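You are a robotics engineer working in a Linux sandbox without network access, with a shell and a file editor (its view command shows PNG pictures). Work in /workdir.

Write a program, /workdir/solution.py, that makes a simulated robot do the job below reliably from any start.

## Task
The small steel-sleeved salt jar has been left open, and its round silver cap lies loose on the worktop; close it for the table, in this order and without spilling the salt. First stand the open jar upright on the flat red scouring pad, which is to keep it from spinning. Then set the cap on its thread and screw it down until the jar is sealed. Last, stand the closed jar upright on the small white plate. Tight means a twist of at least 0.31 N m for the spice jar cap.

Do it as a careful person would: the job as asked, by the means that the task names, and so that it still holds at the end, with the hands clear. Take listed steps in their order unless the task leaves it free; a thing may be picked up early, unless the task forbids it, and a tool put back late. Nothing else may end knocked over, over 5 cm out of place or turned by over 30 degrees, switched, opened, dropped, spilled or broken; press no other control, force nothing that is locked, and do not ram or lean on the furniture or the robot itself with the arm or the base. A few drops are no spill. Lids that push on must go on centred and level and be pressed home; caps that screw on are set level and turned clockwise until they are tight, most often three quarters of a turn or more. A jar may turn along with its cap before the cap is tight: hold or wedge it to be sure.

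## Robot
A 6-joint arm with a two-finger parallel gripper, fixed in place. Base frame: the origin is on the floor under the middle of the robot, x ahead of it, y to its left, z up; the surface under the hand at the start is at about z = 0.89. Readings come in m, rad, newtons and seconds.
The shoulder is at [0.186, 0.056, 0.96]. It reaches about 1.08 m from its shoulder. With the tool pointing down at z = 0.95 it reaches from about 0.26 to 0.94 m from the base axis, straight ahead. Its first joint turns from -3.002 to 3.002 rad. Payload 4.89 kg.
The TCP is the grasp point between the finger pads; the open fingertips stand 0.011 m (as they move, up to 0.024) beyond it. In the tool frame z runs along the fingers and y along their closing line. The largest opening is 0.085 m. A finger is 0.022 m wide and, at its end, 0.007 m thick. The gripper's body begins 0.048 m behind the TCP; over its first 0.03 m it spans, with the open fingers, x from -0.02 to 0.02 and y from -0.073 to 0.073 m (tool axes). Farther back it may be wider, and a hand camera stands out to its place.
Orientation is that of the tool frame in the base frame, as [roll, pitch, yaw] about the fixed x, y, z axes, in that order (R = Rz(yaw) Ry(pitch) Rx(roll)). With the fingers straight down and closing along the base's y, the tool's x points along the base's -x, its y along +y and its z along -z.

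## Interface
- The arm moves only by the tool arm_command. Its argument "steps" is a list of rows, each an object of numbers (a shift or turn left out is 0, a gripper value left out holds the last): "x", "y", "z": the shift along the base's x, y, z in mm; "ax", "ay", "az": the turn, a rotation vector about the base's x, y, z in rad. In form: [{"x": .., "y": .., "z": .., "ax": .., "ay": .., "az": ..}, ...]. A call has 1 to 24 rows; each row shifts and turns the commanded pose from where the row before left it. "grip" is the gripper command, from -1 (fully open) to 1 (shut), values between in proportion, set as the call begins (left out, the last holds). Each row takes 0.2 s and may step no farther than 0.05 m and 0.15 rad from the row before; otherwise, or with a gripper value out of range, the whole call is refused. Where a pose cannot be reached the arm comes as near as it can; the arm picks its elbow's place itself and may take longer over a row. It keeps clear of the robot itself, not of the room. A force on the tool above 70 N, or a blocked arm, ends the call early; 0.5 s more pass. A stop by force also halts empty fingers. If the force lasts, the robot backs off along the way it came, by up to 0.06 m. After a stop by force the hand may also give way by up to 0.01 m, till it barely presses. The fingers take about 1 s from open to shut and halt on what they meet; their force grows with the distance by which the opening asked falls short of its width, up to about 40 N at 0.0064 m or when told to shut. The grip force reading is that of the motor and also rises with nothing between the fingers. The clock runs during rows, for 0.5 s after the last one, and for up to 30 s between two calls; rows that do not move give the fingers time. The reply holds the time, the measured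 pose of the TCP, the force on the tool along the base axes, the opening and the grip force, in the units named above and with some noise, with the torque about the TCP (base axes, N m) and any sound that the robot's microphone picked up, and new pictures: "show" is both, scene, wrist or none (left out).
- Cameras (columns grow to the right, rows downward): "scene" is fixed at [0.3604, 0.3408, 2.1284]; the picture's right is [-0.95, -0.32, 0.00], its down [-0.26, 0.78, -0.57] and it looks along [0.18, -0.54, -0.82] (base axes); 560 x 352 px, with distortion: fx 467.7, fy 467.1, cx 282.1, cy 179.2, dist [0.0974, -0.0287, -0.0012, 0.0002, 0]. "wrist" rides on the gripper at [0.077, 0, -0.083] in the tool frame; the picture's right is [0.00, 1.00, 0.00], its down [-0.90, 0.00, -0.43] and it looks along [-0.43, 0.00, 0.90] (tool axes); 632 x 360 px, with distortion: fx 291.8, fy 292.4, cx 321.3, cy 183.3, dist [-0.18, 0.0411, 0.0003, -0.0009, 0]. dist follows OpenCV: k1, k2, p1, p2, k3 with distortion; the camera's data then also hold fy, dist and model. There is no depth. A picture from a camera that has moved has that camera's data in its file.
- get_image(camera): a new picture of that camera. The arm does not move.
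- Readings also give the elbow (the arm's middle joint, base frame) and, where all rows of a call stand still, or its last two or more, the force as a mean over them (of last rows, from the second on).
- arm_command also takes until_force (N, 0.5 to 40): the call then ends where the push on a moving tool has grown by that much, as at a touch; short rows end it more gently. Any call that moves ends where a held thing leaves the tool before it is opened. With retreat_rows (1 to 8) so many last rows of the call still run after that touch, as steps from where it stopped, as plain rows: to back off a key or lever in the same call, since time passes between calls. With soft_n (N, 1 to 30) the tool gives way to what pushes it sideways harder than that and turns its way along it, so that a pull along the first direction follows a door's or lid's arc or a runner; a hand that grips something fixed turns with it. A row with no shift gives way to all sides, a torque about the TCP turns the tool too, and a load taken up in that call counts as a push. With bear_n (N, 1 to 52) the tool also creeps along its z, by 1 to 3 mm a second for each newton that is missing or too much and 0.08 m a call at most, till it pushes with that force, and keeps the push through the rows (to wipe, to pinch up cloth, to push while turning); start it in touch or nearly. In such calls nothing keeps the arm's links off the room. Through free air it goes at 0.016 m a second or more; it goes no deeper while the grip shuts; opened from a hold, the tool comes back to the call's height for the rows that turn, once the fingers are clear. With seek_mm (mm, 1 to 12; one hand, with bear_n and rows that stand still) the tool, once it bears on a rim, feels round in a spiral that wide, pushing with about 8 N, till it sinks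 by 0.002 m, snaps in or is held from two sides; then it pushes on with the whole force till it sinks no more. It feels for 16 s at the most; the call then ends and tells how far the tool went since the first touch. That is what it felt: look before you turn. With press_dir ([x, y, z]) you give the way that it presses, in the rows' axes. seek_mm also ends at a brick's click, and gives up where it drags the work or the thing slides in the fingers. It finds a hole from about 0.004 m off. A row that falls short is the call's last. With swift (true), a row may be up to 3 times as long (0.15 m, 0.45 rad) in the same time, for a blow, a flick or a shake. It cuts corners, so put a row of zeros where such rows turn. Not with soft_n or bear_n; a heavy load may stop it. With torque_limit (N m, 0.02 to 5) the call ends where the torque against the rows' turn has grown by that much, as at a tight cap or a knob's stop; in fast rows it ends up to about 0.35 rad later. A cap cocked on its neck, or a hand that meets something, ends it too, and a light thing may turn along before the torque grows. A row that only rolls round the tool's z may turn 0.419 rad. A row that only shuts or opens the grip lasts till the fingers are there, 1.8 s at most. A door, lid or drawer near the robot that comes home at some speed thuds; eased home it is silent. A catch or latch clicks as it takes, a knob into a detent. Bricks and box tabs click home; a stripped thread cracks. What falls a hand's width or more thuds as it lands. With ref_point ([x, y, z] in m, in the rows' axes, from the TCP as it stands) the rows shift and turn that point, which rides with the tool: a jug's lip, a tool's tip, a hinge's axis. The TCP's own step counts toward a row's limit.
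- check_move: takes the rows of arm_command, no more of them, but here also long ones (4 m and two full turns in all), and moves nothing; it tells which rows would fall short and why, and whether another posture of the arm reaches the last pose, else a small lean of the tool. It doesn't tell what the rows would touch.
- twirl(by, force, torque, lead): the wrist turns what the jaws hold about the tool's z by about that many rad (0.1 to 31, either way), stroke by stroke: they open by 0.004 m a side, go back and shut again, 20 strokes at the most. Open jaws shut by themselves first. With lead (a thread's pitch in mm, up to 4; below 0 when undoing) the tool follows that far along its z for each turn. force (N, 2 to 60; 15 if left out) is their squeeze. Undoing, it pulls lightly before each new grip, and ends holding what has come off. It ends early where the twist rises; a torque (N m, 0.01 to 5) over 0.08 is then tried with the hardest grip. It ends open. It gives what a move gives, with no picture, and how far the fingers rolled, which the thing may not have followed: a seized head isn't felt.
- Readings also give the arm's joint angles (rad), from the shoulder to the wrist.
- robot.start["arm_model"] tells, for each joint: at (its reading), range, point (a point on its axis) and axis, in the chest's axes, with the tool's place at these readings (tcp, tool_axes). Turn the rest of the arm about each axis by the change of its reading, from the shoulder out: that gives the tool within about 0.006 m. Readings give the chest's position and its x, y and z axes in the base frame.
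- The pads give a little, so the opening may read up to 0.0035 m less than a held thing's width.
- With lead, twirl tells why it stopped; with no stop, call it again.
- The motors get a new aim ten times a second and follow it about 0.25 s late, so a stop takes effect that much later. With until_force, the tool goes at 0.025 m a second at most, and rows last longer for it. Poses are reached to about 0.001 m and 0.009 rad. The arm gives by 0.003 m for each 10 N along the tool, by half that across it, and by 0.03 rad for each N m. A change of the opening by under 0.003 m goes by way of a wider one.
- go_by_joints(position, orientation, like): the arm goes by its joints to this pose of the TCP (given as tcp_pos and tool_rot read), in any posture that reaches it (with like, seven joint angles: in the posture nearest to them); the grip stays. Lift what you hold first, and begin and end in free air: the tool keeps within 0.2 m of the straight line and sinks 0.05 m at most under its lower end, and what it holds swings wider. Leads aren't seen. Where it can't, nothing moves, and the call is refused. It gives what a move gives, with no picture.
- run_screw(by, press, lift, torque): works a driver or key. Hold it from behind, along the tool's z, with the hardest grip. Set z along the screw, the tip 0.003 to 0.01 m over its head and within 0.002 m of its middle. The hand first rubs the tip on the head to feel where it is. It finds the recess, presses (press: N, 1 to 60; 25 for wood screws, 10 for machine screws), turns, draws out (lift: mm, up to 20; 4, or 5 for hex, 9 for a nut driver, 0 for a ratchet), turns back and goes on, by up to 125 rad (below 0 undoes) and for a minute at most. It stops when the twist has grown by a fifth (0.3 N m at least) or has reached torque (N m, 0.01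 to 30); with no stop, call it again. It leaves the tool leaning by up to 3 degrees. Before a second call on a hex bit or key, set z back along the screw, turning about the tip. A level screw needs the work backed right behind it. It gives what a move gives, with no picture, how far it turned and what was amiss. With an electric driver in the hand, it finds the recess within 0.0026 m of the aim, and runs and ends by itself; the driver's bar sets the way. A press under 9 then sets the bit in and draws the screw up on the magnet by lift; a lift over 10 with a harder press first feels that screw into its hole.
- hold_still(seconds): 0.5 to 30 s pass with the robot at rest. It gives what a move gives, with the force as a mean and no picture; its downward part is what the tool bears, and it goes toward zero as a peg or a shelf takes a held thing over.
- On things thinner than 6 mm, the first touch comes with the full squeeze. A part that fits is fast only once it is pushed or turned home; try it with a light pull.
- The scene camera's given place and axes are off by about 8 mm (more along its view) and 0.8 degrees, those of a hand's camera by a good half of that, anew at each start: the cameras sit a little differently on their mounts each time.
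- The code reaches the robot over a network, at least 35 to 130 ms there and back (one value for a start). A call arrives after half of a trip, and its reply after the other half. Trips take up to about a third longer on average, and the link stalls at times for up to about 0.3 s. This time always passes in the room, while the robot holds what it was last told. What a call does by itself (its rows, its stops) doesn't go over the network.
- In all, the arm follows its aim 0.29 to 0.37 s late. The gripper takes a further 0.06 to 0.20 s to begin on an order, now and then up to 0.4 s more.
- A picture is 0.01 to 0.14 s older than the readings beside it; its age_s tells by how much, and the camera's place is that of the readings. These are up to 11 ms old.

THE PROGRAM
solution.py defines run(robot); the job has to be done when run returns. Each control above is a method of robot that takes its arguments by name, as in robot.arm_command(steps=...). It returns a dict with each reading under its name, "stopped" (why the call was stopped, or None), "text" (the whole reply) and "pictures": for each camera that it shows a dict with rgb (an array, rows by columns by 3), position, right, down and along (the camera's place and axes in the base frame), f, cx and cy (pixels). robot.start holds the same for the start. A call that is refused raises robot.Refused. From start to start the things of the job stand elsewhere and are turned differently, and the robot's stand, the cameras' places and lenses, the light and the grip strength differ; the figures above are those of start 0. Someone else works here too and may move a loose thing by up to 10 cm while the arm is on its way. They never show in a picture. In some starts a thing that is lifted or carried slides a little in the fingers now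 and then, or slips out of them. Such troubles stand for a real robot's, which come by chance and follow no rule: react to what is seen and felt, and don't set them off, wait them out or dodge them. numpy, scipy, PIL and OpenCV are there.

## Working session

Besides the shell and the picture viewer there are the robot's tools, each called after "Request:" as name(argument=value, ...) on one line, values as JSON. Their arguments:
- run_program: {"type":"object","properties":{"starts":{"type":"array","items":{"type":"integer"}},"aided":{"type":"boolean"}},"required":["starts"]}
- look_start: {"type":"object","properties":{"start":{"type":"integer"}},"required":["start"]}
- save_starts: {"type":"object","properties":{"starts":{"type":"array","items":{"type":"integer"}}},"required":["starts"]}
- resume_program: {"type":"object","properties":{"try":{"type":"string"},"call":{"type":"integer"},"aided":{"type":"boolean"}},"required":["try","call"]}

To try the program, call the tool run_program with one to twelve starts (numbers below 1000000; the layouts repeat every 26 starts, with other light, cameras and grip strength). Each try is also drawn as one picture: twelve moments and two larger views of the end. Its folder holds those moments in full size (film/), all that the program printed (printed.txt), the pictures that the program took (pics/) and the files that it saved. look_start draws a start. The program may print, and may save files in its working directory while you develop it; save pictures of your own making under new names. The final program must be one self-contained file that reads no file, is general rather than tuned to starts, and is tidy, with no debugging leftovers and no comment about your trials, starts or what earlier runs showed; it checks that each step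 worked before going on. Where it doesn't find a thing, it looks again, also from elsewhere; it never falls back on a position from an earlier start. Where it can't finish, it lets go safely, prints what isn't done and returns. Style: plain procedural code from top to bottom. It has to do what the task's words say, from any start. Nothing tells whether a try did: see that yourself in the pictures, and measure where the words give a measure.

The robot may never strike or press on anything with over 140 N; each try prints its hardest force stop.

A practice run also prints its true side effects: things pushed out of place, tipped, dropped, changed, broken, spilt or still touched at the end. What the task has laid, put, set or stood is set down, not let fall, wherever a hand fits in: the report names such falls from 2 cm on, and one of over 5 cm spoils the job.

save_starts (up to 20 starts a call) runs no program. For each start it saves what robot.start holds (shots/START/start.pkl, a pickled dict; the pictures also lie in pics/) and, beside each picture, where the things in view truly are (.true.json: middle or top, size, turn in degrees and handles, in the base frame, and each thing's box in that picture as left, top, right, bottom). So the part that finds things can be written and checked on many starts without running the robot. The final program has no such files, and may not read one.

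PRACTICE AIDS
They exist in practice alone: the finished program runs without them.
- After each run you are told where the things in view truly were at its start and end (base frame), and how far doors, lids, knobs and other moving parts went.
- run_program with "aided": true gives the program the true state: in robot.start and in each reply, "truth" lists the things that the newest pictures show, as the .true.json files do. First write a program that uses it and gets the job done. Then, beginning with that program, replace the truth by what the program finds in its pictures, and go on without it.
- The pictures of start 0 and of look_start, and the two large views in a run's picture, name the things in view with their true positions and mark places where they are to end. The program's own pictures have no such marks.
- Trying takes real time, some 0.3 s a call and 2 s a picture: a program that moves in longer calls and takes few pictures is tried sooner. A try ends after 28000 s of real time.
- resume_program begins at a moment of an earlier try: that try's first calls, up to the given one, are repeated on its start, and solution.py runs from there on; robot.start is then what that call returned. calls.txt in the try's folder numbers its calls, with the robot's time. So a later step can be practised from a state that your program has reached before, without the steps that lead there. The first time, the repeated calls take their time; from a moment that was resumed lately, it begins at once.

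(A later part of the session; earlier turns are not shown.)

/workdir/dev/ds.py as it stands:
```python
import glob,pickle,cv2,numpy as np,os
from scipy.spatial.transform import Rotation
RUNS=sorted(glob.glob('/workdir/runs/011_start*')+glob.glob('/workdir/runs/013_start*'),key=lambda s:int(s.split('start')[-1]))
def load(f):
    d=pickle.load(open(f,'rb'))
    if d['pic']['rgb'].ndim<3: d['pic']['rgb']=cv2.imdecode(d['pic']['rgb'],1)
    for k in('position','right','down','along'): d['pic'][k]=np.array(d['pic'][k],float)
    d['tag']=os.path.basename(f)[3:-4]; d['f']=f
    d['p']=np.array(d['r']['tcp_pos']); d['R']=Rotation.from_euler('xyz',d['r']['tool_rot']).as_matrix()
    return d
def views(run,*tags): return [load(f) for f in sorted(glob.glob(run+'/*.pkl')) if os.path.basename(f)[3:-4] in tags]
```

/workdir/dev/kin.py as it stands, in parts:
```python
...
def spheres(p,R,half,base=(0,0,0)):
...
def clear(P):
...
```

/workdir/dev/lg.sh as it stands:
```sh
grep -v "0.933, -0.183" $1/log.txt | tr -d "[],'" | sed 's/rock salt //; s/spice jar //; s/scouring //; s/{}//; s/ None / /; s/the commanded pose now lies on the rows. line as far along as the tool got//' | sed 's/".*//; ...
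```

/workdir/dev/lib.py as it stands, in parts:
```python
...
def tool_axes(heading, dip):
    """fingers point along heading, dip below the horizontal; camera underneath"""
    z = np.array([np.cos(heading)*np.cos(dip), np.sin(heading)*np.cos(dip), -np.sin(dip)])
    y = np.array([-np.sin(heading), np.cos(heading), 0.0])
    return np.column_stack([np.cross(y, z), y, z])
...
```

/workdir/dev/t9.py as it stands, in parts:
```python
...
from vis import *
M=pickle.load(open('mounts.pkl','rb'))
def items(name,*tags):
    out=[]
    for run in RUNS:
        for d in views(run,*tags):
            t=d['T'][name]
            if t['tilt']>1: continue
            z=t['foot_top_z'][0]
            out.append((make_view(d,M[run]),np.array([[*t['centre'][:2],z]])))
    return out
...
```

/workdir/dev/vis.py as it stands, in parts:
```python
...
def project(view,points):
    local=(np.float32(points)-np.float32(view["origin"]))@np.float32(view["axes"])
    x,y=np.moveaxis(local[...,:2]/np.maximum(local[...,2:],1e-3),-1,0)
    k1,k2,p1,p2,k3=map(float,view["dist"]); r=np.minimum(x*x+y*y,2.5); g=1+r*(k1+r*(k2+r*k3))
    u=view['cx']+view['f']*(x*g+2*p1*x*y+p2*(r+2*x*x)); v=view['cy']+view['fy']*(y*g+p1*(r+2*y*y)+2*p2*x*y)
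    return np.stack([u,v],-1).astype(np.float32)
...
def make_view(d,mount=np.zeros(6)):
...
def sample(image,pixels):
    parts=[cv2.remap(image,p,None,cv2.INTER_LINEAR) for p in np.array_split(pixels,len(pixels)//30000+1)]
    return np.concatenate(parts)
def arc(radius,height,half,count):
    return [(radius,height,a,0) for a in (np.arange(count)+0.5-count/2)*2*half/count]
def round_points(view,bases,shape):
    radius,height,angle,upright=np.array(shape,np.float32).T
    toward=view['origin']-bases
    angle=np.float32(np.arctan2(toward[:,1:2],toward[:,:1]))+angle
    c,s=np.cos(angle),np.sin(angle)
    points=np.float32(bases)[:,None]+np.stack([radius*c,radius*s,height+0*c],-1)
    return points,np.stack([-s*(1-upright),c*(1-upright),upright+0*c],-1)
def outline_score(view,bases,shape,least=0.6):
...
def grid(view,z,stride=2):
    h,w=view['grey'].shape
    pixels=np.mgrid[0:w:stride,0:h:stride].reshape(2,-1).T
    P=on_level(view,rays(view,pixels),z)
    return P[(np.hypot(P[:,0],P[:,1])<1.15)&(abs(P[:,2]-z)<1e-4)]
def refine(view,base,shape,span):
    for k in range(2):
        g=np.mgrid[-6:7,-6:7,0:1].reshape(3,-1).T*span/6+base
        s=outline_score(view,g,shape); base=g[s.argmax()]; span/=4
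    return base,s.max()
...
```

View /workdir/dev/z.jpg

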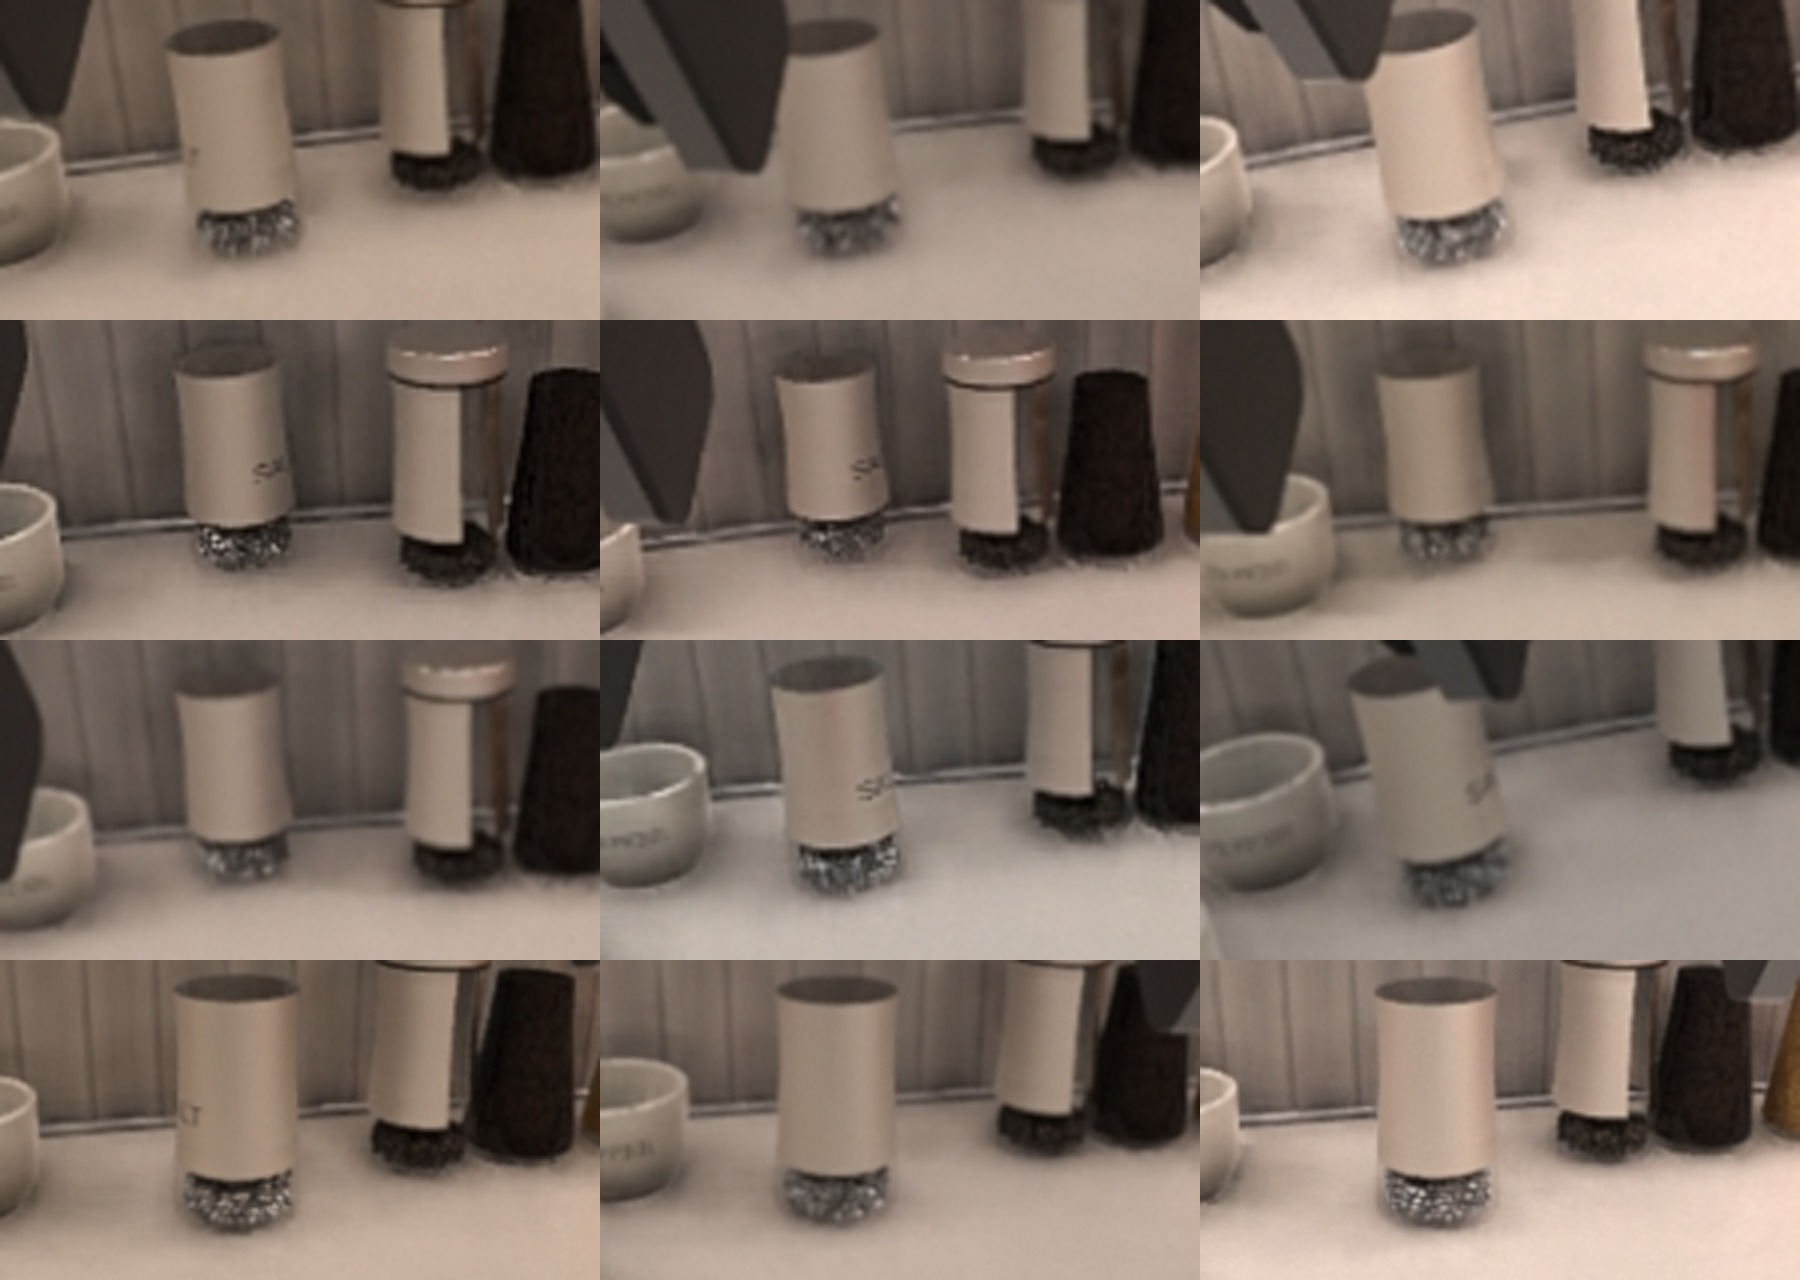

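```bash
cd /workdir/dev; cat >> vis.py <<'E'
CAP=arc(0.0251,0.0112,np.pi,32)+arc(0.025,0.002,1.2,8)
MOUTH=arc(0.0234,0.094,np.pi,48)
PLATE=arc(0.089,0.02,np.pi,48)
SLEEVE=((0.0251,0.03),(0.0242,0.04),(0.0233,0.05),(0.0227,0.06),(0.0224,0.07),(0.0227,0.08),(0.0233,0.09))
JAR=arc(0.0253,0.026,1.1,14)+[(r,h,a,1) for r,h in SLEEVE for a in(-1.43,1.43)]+arc(0.0234,0.094,1.1,6)
def values(view,image,bases,shape):
    return sample(np.float32(image),project(view,round_points(view,bases,shape)[0]))
def pale(view):
    grey=view['grey']; low,level=np.percentile(grey[view['clear']>0],[65,85])
    tint=cv2.GaussianBlur(view['rgb'],(0,0),1.5); tint/=tint.sum(2,keepdims=True)+1
    usual=np.median(tint[(grey>=low)&(grey<=level)],0)
    return (grey>0.55*level)&(np.abs(tint-usual).sum(2)<0.08)
def speckle(view):
    return np.abs(cv2.GaussianBlur(view['grey'],(0,0),0.6)-cv2.GaussianBlur(view['grey'],(0,0),2))
FOOT=[p for h in(0.009,0.013,0.017,0.021) for p in arc(0.022,h,0.9,8)]
SKIN=[p for h in(0.034,0.046,0.058,0.07) for p in arc(0.024,h,0.9,6)]
def jar_features(view,bases):
    foot,skin=(values(view,view['grey'],bases,s).mean(1) for s in(FOOT,SKIN))
    sp=speckle(view)
    rgb=values(view,view['rgb'],bases,FOOT).mean(1)+1
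    return np.c_[foot/(skin+1),np.percentile(values(view,sp,bases,FOOT),60,axis=1)/(foot+1),np.percentile(values(view,sp,bases,SKIN),60,axis=1)/(skin+1),(rgb[:,0]-rgb[:,2])/rgb.sum(1),foot/np.percentile(view['grey'],80),skin/np.percentile(view['grey'],80)]
E
cat > t10.py <<'E'
from ds import *
from vis import *
import sys
np.set_printoptions(precision=3,suppress=True,linewidth=200)
M=pickle.load(open('mounts.pkl','rb')); TR={};FA=[]
for run in RUNS:
    for d in views(run,'J0','J1','J2','J3','J4','F2','F3','F4','Pb','Lb','Lc'):
        v=make_view(d,M[run]); t=d['T']['jar']; z=round(t['foot_top_z'][0],3); c=np.r_[t['centre'][:2],z]
        if t['tilt']>2: continue
        G=grid(v,z); sc=outline_score(v,G,JAR); dist=np.linalg.norm(G-c,axis=1); near=dist<0.03
        b,q=refine(v,G[near][sc[near].argmax()],JAR,0.01); u=(c-v['origin'])*[1,1,0]; u/=np.linalg.norm(u)
        TR.setdefault(d['tag'],[]).append(np.r_[q,(b-c)@u*1000,np.cross(u,b-c)[2]*1000,jar_features(v,b[None])[0]])
        far=np.nonzero((dist>0.06)&(sc>0.3))[0]; far=far[np.argsort(-sc[far])[:400]]
        if len(far): FA.append(np.c_[sc[far],jar_features(v,G[far]),G[far],np.full(len(far),RUNS.index(run)),np.full(len(far),int(os.path.basename(d['f'])[:2]))])
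for k,a in TR.items(): a=np.array(a); print(k,'min',a.min(0),'\n   max',a.max(0))
np.save('fa.npy',np.concatenate(FA))
E
time python3 t10.py
```

```text
J0 min [ 0.522  0.778 -1.623  0.495  0.096  0.004  0.023  0.32   0.613] 
   max [0.767 6.035 1.441 0.643 0.24  0.018 0.115 0.442 0.761]
J1 min [ 0.599  1.027 -1.171  0.5    0.09   0.003  0.017  0.372  0.715] 
   max [0.812 4.282 0.908 0.606 0.254 0.008 0.11  0.472 0.792]
J2 min [ 0.552 -0.642 -0.775  0.496  0.087  0.004  0.01   0.396  0.773] 
   max [0.717 2.166 0.523 0.645 0.2   0.009 0.099 0.544 0.896]
J3 min [ 0.467 -2.83  -1.145  0.459  0.083  0.004  0.013  0.357  0.725] 
   max [0.729 1.68  4.038 0.601 0.186 0.008 0.11  0.446 0.846]
J4 min [ 0.514 -1.43  -0.9    0.421  0.087  0.003  0.018  0.382  0.738] 
   max [0.696 1.782 0.737 0.59  0.157 0.007 0.112 0.509 1.025]
Pb min [ 0.661 -1.287 -0.832  0.403  0.125  0.002  0.021  0.316  0.669] 
   max [0.813 1.383 0.758 0.532 0.21  0.009 0.126 0.397 0.844]
F2 min [ 0.702 -1.394 -0.493  0.45   0.086  0.002  0.021  0.278  0.576] 
   max [0.823 1.673 0.708 0.602 0.223 0.008 0.133 0.406 0.782]
F3 min [ 0.656 -1.948 -0.696  0.468  0.08   0.003  0.022  0.263  0.534] 
   max [0.76  1.296 0.719 0.643 0.261 0.011 0.15  0.393 0.678]
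F4 min [ 0.622 -2.91  -0.504  0.447  0.073  0.003  0.026  0.262  0.562] 
   max [0.74  0.894 1.203 0.63  0.233 0.006 0.152 0.403 0.729]
Lb min [ 0.679 -1.046 -0.616  0.526  0.085  0.002 -0.004  0.37   0.606] 
   max [0.79  2.859 0.693 0.651 0.174 0.009 0.095 0.419 0.785]
Lc min [ 0.611 -1.63  -1.153  0.439  0.101  0.002 -0.003  0.348  0.691] 
   max [0.67  2.286 0.65  0.572 0.182 0.005 0.098 0.451 0.888]
real	0m56.450s
user	0m52.563s
sys	0m5.586s
```

```bash
cd /workdir/dev; python3 - <<'E'
import numpy as np
np.set_printoptions(precision=3,suppress=True,linewidth=200)
F=np.load('fa.npy'); print(len(F),F[:,0].max())
ok=(F[:,1]>0.33)&(F[:,1]<0.8)&(F[:,2]>0.05)&(F[:,3]<0.03)&(F[:,5]>0.2)&(F[:,6]>0.45)
G=F[ok]; print(len(G)); print(G[np.argsort(-G[:,0])[:15]])
E
```

```text
58616 0.8031707406044006
1811
[[ 0.646  0.791  0.069  0.015  0.076  0.616  0.773  0.225 -0.722  0.899  6.    35.   ]
 [ 0.626  0.796  0.059  0.02   0.075  0.609  0.759  0.219 -0.716  0.899  6.    35.   ]
 [ 0.601  0.79   0.05   0.013  0.068  0.773  0.97   0.619 -0.379  0.899 13.    35.   ]
 [ 0.596  0.674  0.061  0.019  0.068  0.73   1.075  0.619 -0.384  0.899 13.    35.   ]
 [ 0.594  0.362  0.159  0.009  0.072  0.227  0.62   0.936 -0.226  0.89  15.    10.   ]
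 [ 0.593  0.72   0.064  0.028  0.11   0.574  0.791  0.498 -0.32   0.899 11.    35.   ]
 [ 0.593  0.756  0.073  0.022  0.074  0.579  0.761  0.199 -0.709  0.899  6.    35.   ]
 [ 0.593  0.692  0.054  0.019  0.07   0.704  1.009  0.621 -0.384  0.899 13.    35.   ]
 [ 0.581  0.787  0.06   0.024  0.076  0.62   0.783  0.221 -0.715  0.899  6.    35.   ]
 [ 0.578  0.775  0.055  0.019  0.075  0.607  0.779  0.215 -0.709  0.899  6.    36.   ]
 [ 0.576  0.728  0.057  0.025  0.076  0.587  0.801  0.214 -0.71   0.899  6.    36.   ]
 [ 0.572  0.783  0.073  0.028  0.076  0.568  0.721  0.208 -0.713  0.899  6.    35.   ]
 [ 0.571  0.704  0.107  0.018  0.079  0.555  0.783  0.225 -0.731  0.899  6.    35.   ]
 [ 0.566  0.682  0.101  0.026  0.075  0.542  0.79   0.646 -0.37   0.899  8.    35.   ]
 [ 0.561  0.362  0.152  0.007  0.065  0.255  0.696  0.933 -0.224  0.89  12.     9.   ]]
```

```bash
cd /workdir/dev; cat > t11.py <<'E'
from ds import *
from vis import *
import sys
np.set_printoptions(precision=3,suppress=True,linewidth=200)
M=pickle.load(open('mounts.pkl','rb')); TR={}
for run in RUNS:
    for d in views(run,'J0','J1','J2','J3'):
      v=make_view(d,M[run])
      for name in('jar','pcorn'):
        c=np.r_[d['T'][name]['centre'][:2],TOP]
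        g=np.mgrid[-4:5,-4:5,0:1].reshape(3,-1).T*0.002+c
        foot=values(v,v['grey'],g,FOOT); skin=values(v,v['grey'],g,SKIN); ground=values(v,v['grey'],g,arc(0.05,0,0.7,8))
        s=outline_score(v,g,JAR); k=s.argmax()
        TR.setdefault((d['tag'],name),[]).append([s[k],foot[k].mean()/skin[k].mean(),np.percentile(foot[k],75)/np.percentile(skin[k],75),foot[k].mean()/np.median(ground[k]),np.median(foot[k])/np.median(ground[k]),np.percentile(foot[k],75)/np.median(ground[k])])
for k,a in TR.items(): a=np.array(a); print(k,'min',a.min(0),' max',a.max(0))
E
python3 t11.py
```

```text
Traceback (most recent call last):
  File "/workdir/dev/t11.py", line 10, in <module>
    c=np.r_[d['T'][name]['centre'][:2],TOP]
            ~~~~~~^^^^^^
KeyError: 'pcorn'
```

```bash
cd /workdir/dev; sed -i "s/        c=np.r_\[d\['T'\]\[name\]/        if name not in d['T']: continue\n&/" t11.py; python3 t11.py
```

```text
('J0', 'jar') min [0.514 0.477 0.523 0.377 0.349 0.454]  max [0.756 0.646 0.701 0.461 0.479 0.54 ]
('J1', 'jar') min [0.585 0.52  0.565 0.383 0.39  0.438]  max [0.789 0.612 0.723 0.45  0.485 0.55 ]
('J1', 'pcorn') min [0.545 0.187 0.193 0.131 0.133 0.167]  max [0.651 0.293 0.28  0.185 0.183 0.225]
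('J2', 'jar') min [0.529 0.489 0.534 0.399 0.388 0.478]  max [0.718 0.651 0.725 0.492 0.486 0.623]
('J2', 'pcorn') min [0.573 0.176 0.196 0.126 0.126 0.161]  max [0.733 0.35  0.296 0.219 0.176 0.214]
('J3', 'jar') min [0.452 0.476 0.502 0.41  0.379 0.474]  max [0.713 0.602 0.722 0.539 0.552 0.699]
('J3', 'pcorn') min [0.526 0.171 0.196 0.124 0.113 0.162]  max [0.776 0.316 0.337 0.172 0.171 0.202]
('J0', 'pcorn') min [0.451 0.257 0.222 0.176 0.161 0.182]  max [0.528 0.358 0.287 0.239 0.199 0.224]
```

```bash
cd /workdir/dev; cat > t12.py <<'E'
import json,glob,numpy as np
from kin import *
for s in range(26):
    if s==7: continue
    T=json.load(open(glob.glob(f'../shots/{s}/**/*scene*.true.json',recursive=True)[0]))
    T=T if isinstance(T,list) else T['things'] if 'things' in T else list(T.values())[0]
    cap=[t for t in T if t['name']=='spice jar cap' and t['centre'][2]<0.91]; jar=[t for t in T if t['name']=='rock salt jar'][0]
    if not cap: print(s,'no cap'); continue
    bx,by=np.round(np.array([0.541,-0.13])-cap[0]['centre'][:2],2); x,y=jar['centre'][0]+bx,jar['centre'][1]+by
    b=np.arctan2(y-by,x-bx-0.06); row=[]
    for dh in(5,0,-5,-10,-15,-20,-25):
        h=b+np.radians(dh); R=tool_axes(h,np.radians(42)); u=np.array([np.cos(h),np.sin(h),0]); w=(9,0,0)
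        for back,up,half in((0,0,0.032),(0.02,0,0.032),(0.042,0.004,0.032),(0.092,0.03,0.032),(0,0.012,0.024),(0.05,0.02,0.024),(0.1,0.02,0.024),(0.15,0.02,0.024)):
            P,K=spheres(np.array([x,y,0.965+up])-(back+0.008)*u,R,half,(bx,by,0))
            w=min(w,clear(P) if P else (-1,'ik','ik'))
        row.append(f'{w[0]*1000:3.0f} {w[1][:2]}/{w[2][:3]:3s}')
    print(f'{s:2d} {x:.3f} {y:.3f} b{np.degrees(b):3.0f} d{np.hypot(x-0.933,y+0.183):.3f}',' | '.join(row))
E
python3 t12.py
```

```text
0 no cap
 1 0.907 -0.091 b -6 d0.096  29 fi/pco |  30 fi/pco |  24 w2/mug |   1 ca/mug | -20 ca/mug | -22 ca/mug | -22 ca/mug
 2 0.898 -0.064 b -1 d0.124  29 fi/ppo |  28 fi/ppo |  25 w2/mug |   0 ca/mug | -22 ca/mug | -22 ca/mug | -22 ca/mug
3 no cap
 4 0.908 -0.096 b -3 d0.091  24 fi/pco |  24 fi/pco |  25 fi/pco |  21 ca/mug |  -3 ca/mug | -22 ca/mug | -22 ca/mug
 5 0.885 -0.093 b-10 d0.102  37 w2/mug |  26 w2/mug |  13 ca/mug | -12 ca/mug | -22 ca/mug | -22 ca/mug | -22 ca/mug
 6 0.886 -0.098 b-10 d0.097  35 fi/pco |  31 w2/mug |  18 ca/mug |  -6 ca/mug | -22 ca/mug | -22 ca/mug | -22 ca/mug
8 no cap
 9 0.969 -0.105 b -6 d0.086 -11 fi/pco |  -8 fi/pco |  -5 fi/pco |  -1 fi/pco |   4 fi/pco |   9 fi/pco |  14 fi/pco
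10 0.937 -0.096 b -6 d0.087   7 fi/pco |  12 fi/pco |  17 fi/pco |  13 ca/mug |  -2 ca/mug |  -8 ca/mug |  -2 ca/mug
11 0.961 -0.059 b -1 d0.127   7 w3/la0 |  14 w3/la0 |  16 fi/ppo |  14 ca/mug |   2 ca/mug |   0 ca/mug |   9 ca/mug
12 0.907 -0.086 b -6 d0.100  31 w2/la0 |  32 w2/mug |  22 ca/mug |  -2 ca/mug | -22 ca/mug | -22 ca/mug | -22 ca/mug
13 no cap
14 0.894 -0.072 b -5 d0.118  36 fi/ppo |  27 w2/mug |  14 ca/mug | -10 ca/mug | -22 ca/mug | -22 ca/mug | -22 ca/mug
15 0.906 -0.061 b -4 d0.125  23 fi/ppo |  21 fi/ppo |   6 ca/mug | -18 ca/mug | -22 ca/mug | -22 ca/mug | -22 ca/mug
16 0.894 -0.107 b-11 d0.085  23 fi/pco |  25 fi/pco |  20 ca/mug |  -4 ca/mug | -22 ca/mug | -22 ca/mug | -22 ca/mug
17 0.904 -0.099 b-10 d0.089  24 fi/pco |  25 fi/pco |  15 ca/mug |  -8 ca/mug | -22 ca/mug | -22 ca/mug | -22 ca/mug
18 no cap
19 no cap
20 0.954 -0.078 b -2 d0.107   6 w3/la0 |   9 w3/la0 |  17 w3/la0 |  21 ca/mug |   6 ca/mug |  -0 ca/mug |   4 ca/mug
21 0.897 -0.073 b -1 d0.116  36 w2/la0 |  35 fi/ppo |  29 w2/mug |   7 ca/mug | -17 ca/mug | -22 ca/mug | -22 ca/mug
22 0.916 -0.097 b -6 d0.088  21 fi/pco |  21 fi/pco |  22 fi/pco |   8 ca/mug | -12 ca/mug | -22 ca/mug | -22 ca/mug
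23 0.869 -0.097 b -7 d0.107  46 fi/pco |  41 w2/mug |  30 w2/mug |  12 ca/mug | -12 ca/mug | -22 ca/mug | -22 ca/mug
24 0.876 -0.058 b -8 d0.137  23 w2/mug |  15 w2/mug |  -4 ca/mug | -22 ca/mug | -22 ca/mug | -22 ca/mug | -22 ca/mug
25 no cap
```

```bash
cd /workdir; for s in 13 20 0; do sh dev/lg.sh runs/013_start$s 150 | grep -B4 -A7 '^touch' | grep -v ' pad '; echo; done; python3 - <<'E'
import pickle
s=pickle.load(open('/workdir/shots/7/start.pkl','rb')); print(s.keys()); print(s['arm_model'] if not isinstance(s['arm_model'],dict) else {k:(v if k!='joints' else v[:2]) for k,v in s['arm_model'].items()})
for i in range(26):
    s=pickle.load(open(f'/workdir/shots/{i}/start.pkl','rb')); print(i,s['tcp_pos'],s['tool_rot'][2],s['joint angles'][0],s['joint angles'][6],s['chest position'][2],end=' | ')
E
```

```text
73.8 0.5576 -0.1868 1.0297 3.134 0.0 -2.304 0.3 1.2 -0.4 -0.01 0.02 0.02 0.0496 41.3 -1.452 
74.9 0.5567 -0.1875 1.0286 -3.14 0.0 -2.313 0.2 -0.6 -1.0 0.0 0.0 0.01 0.0496 41.6 -1.445 
   T M3 cap 0.555 -0.189 1.013 38.0 0 MOVED
77.2 0.5567 -0.1887 1.0201 -3.138 0.0 -2.313 0.9 0.6 1.3 -0.01 -0.01 -0.02 0.0496 41.3 -1.447 stopped in row 8: the force on the tool changed by as mu
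touch 0.0024
   T M4 jar 0.557 -0.188 0.946 -144.0 0 
   T M4 cap 0.555 -0.191 1.005 38.0 0 MOVED
F 41.3
81.5 0.5558 -0.1886 1.0167 -3.135 0.004 0.967 -1.6 0.7 7.6 0.07 0.03 0.0 0.0496 41.6 1.557 
83.7 0.5557 -0.1885 1.0166 -3.135 0.004 0.969 0.0 0.2 1.2 -0.04 -0.01 -0.07 0.0666 0.1 1.555 mean force: -0.08 -0.13 0.49
88.6 0.5561 -0.1898 1.043 3.136 -0.004 -2.553 0.8 0.1 -0.2 -0.04 0.01 0.03 0.0666 0.1 -1.208 
89.7 0.5561 -0.1881 1.0474 -3.138 -0.002 -2.555 -0.3 0.1 -0.9 0.0 0.0 0.0 0.0666 0.1 -1.204 

71.5 0.4237 -0.2508 1.0297 -3.14 0.002 -2.606 -0.4 0.4 -1.4 0.03 -0.02 -0.01 0.0505 25.1 -1.449 
72.7 0.4235 -0.2486 1.0311 -3.14 -0.007 -2.597 -0.6 -0.2 -0.9 0.0 0.0 0.04 0.0505 24.9 -1.45 
   T M3 cap 0.424 -0.248 1.014 75.0 1 MOVED
75.2 0.4236 -0.249 1.0218 -3.14 -0.005 -2.597 -0.3 0.9 0.6 0.07 0.0 0.02 0.0505 24.7 -1.45 stopped in row 9: the force on the tool changed by as much 
touch 0.0026
   T M4 jar 0.424 -0.248 0.946 154.0 1 
   T M4 cap 0.425 -0.248 1.005 75.0 1 MOVED
F 24.7
79.5 0.4238 -0.2503 1.0191 3.138 0.002 0.689 -0.2 -1.6 7.6 0.02 0.14 0.07 0.0505 24.3 1.543 
81.2 0.4239 -0.2501 1.0193 3.138 0.002 0.688 0.4 0.3 -0.5 -0.02 0.01 0.01 0.0662 0.0 1.545 mean force: 0.08 -0.02 0.28
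85.9 0.4234 -0.2503 1.0453 -3.141 -0.003 -2.852 -0.3 0.2 -0.6 0.0 -0.03 0.02 0.0662 0.1 -1.199 
87.0 0.4252 -0.2497 1.05 3.141 -0.004 -2.854 -0.1 0.9 0.2 -0.03 -0.02 0.03 0.0662 0.0 -1.194 

59.9 0.7098 -0.3545 1.0304 -3.141 0.002 -2.379 -0.2 -0.1 0.4 0.02 0.01 0.03 0.0501 38.7 -1.445 
61.0 0.7085 -0.355 1.0316 -3.141 0.002 -2.37 0.5 -0.5 -0.3 0.02 -0.02 -0.02 0.0501 38.4 -1.456 
   T M3 cap 0.709 -0.355 1.014 16.0 0 MOVED
63.4 0.7083 -0.3559 1.0226 -3.141 0.003 -2.37 0.2 -0.9 1.0 -0.01 -0.02 -0.02 0.0501 38.7 -1.457 stopped in row 9: the force on the tool changed by as 
touch 0.003
   T M4 jar 0.708 -0.356 0.946 2.0 0 
   T M4 cap 0.708 -0.356 1.005 16.0 0 MOVED
F 38.7
67.5 0.708 -0.3556 1.0193 3.14 0.003 0.915 0.2 -0.8 6.9 0.02 0.01 0.05 0.0501 38.6 1.543 
69.2 0.708 -0.3557 1.0191 3.141 0.002 0.915 -0.2 0.3 0.4 -0.03 -0.02 0.01 0.0669 0.0 1.543 mean force: -0.22 -0.13 0.47
73.8 0.7083 -0.3555 1.0459 -3.14 -0.002 -2.63 -0.1 -0.1 -0.8 -0.01 0.02 -0.01 0.0669 0.0 -1.196 

dict_keys(['stopped', 'text', 'time_s', 'tcp_pos', 'tool_rot', 'ft_force', 'wrist_torque', 'opening', 'grasp_force', 'joint angles', 'elbow', 'chest position', 'chest axes', 'pictures', 'arm_model'])
{'at': [-0.83078, 0.03054, 0.0, 1.27147, 1.30219, 1.5708, -0.83095], 'range': [[-2.96706, 2.96706], [-1.65806, 1.95477], [0.0, 0.0], [0.03491, 2.86234], [-1.15192, 4.76475], [-2.96706, 2.96706], [-3.05433, 3.05433]], 'point': [[0.06, 0.0, 0.0], [0.1619, 0.093, 0.0], [0.1619, 0.093, 0.0], [0.0739, -0.0049, 0.4248], [0.3288, -0.284, 0.5289], [0.4226, -0.1984, 0.5289], [0.49, -0.2722, 0.4289]], 'axis': [[0.0, 0.0, 1.0], [0.7385, 0.6743, 0.0], [0.0, 0.0, 0.0], [0.7385, 0.6743, 0.0], [-0.7385, -0.6743, 0.0], [-0.6743, 0.7385, 0.0], [0.0, 0.0, -1.0]], 'slides': [False, False, False, False, False, False, False], 'tcp':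 [0.49, -0.2722, 0.2868], 'tool_axes': [[-1.0, -0.0002, 0.0], [-0.0002, 1.0, 0.0], [0.0, 0.0, -1.0]]}
0 [0.374, -0.3736, 1.2257] -3.142 -1.15 -1.15 0.9598 | 1 [0.4101, -0.2379, 1.2596] 3.142 -0.918 -0.918 0.9599 | 2 [0.4552, 0.1331, 1.2422] -3.141 -0.002 -0.002 0.9601 | 3 [0.3101, -0.4212, 1.2152] -3.142 -1.312 -1.312 0.9599 | 4 [0.4341, -0.1357, 1.2615] 3.141 -0.691 -0.691 0.9601 | 5 [0.2528, -0.3585, 1.1847] 3.142 -1.412 -1.412 0.9601 | 6 [0.4787, 0.0734, 1.2481] 3.141 -0.148 -0.148 0.9599 | 7 [0.49, -0.2722, 1.2469] 3.142 -0.831 -0.831 0.9599 | 8 [0.4589, 0.2828, 1.2195] -3.142 0.339 0.339 0.9597 | 9 [0.4899, -0.2721, 1.2154] 3.141 -0.831 -0.831 0.9598 | 10 [0.5193, -0.2105, 1.1913] -3.141 -0.698 -0.698 0.9601 | 11 [0.5289, -0.0762, 1.2032] -3.141 -0.447 -0.447 0.9602 | 12 [0.5711, 0.0344, 1.1652] -3.141 -0.197 -0.197 0.96 | 13 [0.4428, 0.2112, 1.2705] 3.141 0.194 0.194 0.96 | 14 [0.3263, -0.3554, 1.1939] -3.141 -1.234 -1.234 0.9599 | 15 [0.3962, -0.3964, 1.184] -3.141 -1.127 -1.127 0.9598 | 16 [0.4897, 0.0533, 1.1926] 3.141 -0.19 -0.19 0.9599 | 17 [0.4737, -0.0243, 1.2566] -3.142 -0.389 -0.389 0.96 | 18 [0.2457, -0.4057, 1.2523] -3.142 -1.447 -1.447 0.9598 | 19 [0.3025, -0.3654, 1.2489] 3.142 -1.297 -1.297 0.9599 | 20 [0.4543, 0.1363, 1.2447] -3.142 0.007 0.007 0.96 | 21 [0.4189, -0.3035, 1.2314] 3.141 -0.991 -0.991 0.96 | 22 [0.5246, 0.0941, 1.1933] 3.141 -0.087 -0.087 0.9601 | 23 [0.3413, -0.3291, 1.2158] -3.141 -1.178 -1.178 0.96 | 24 [0.4641, -0.0963, 1.2519] -3.142 -0.562 -0.562 0.9599 | 25 [0.4538, 0.2162, 1.2278] 3.141 0.199 0.199 0.9599 | 
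```

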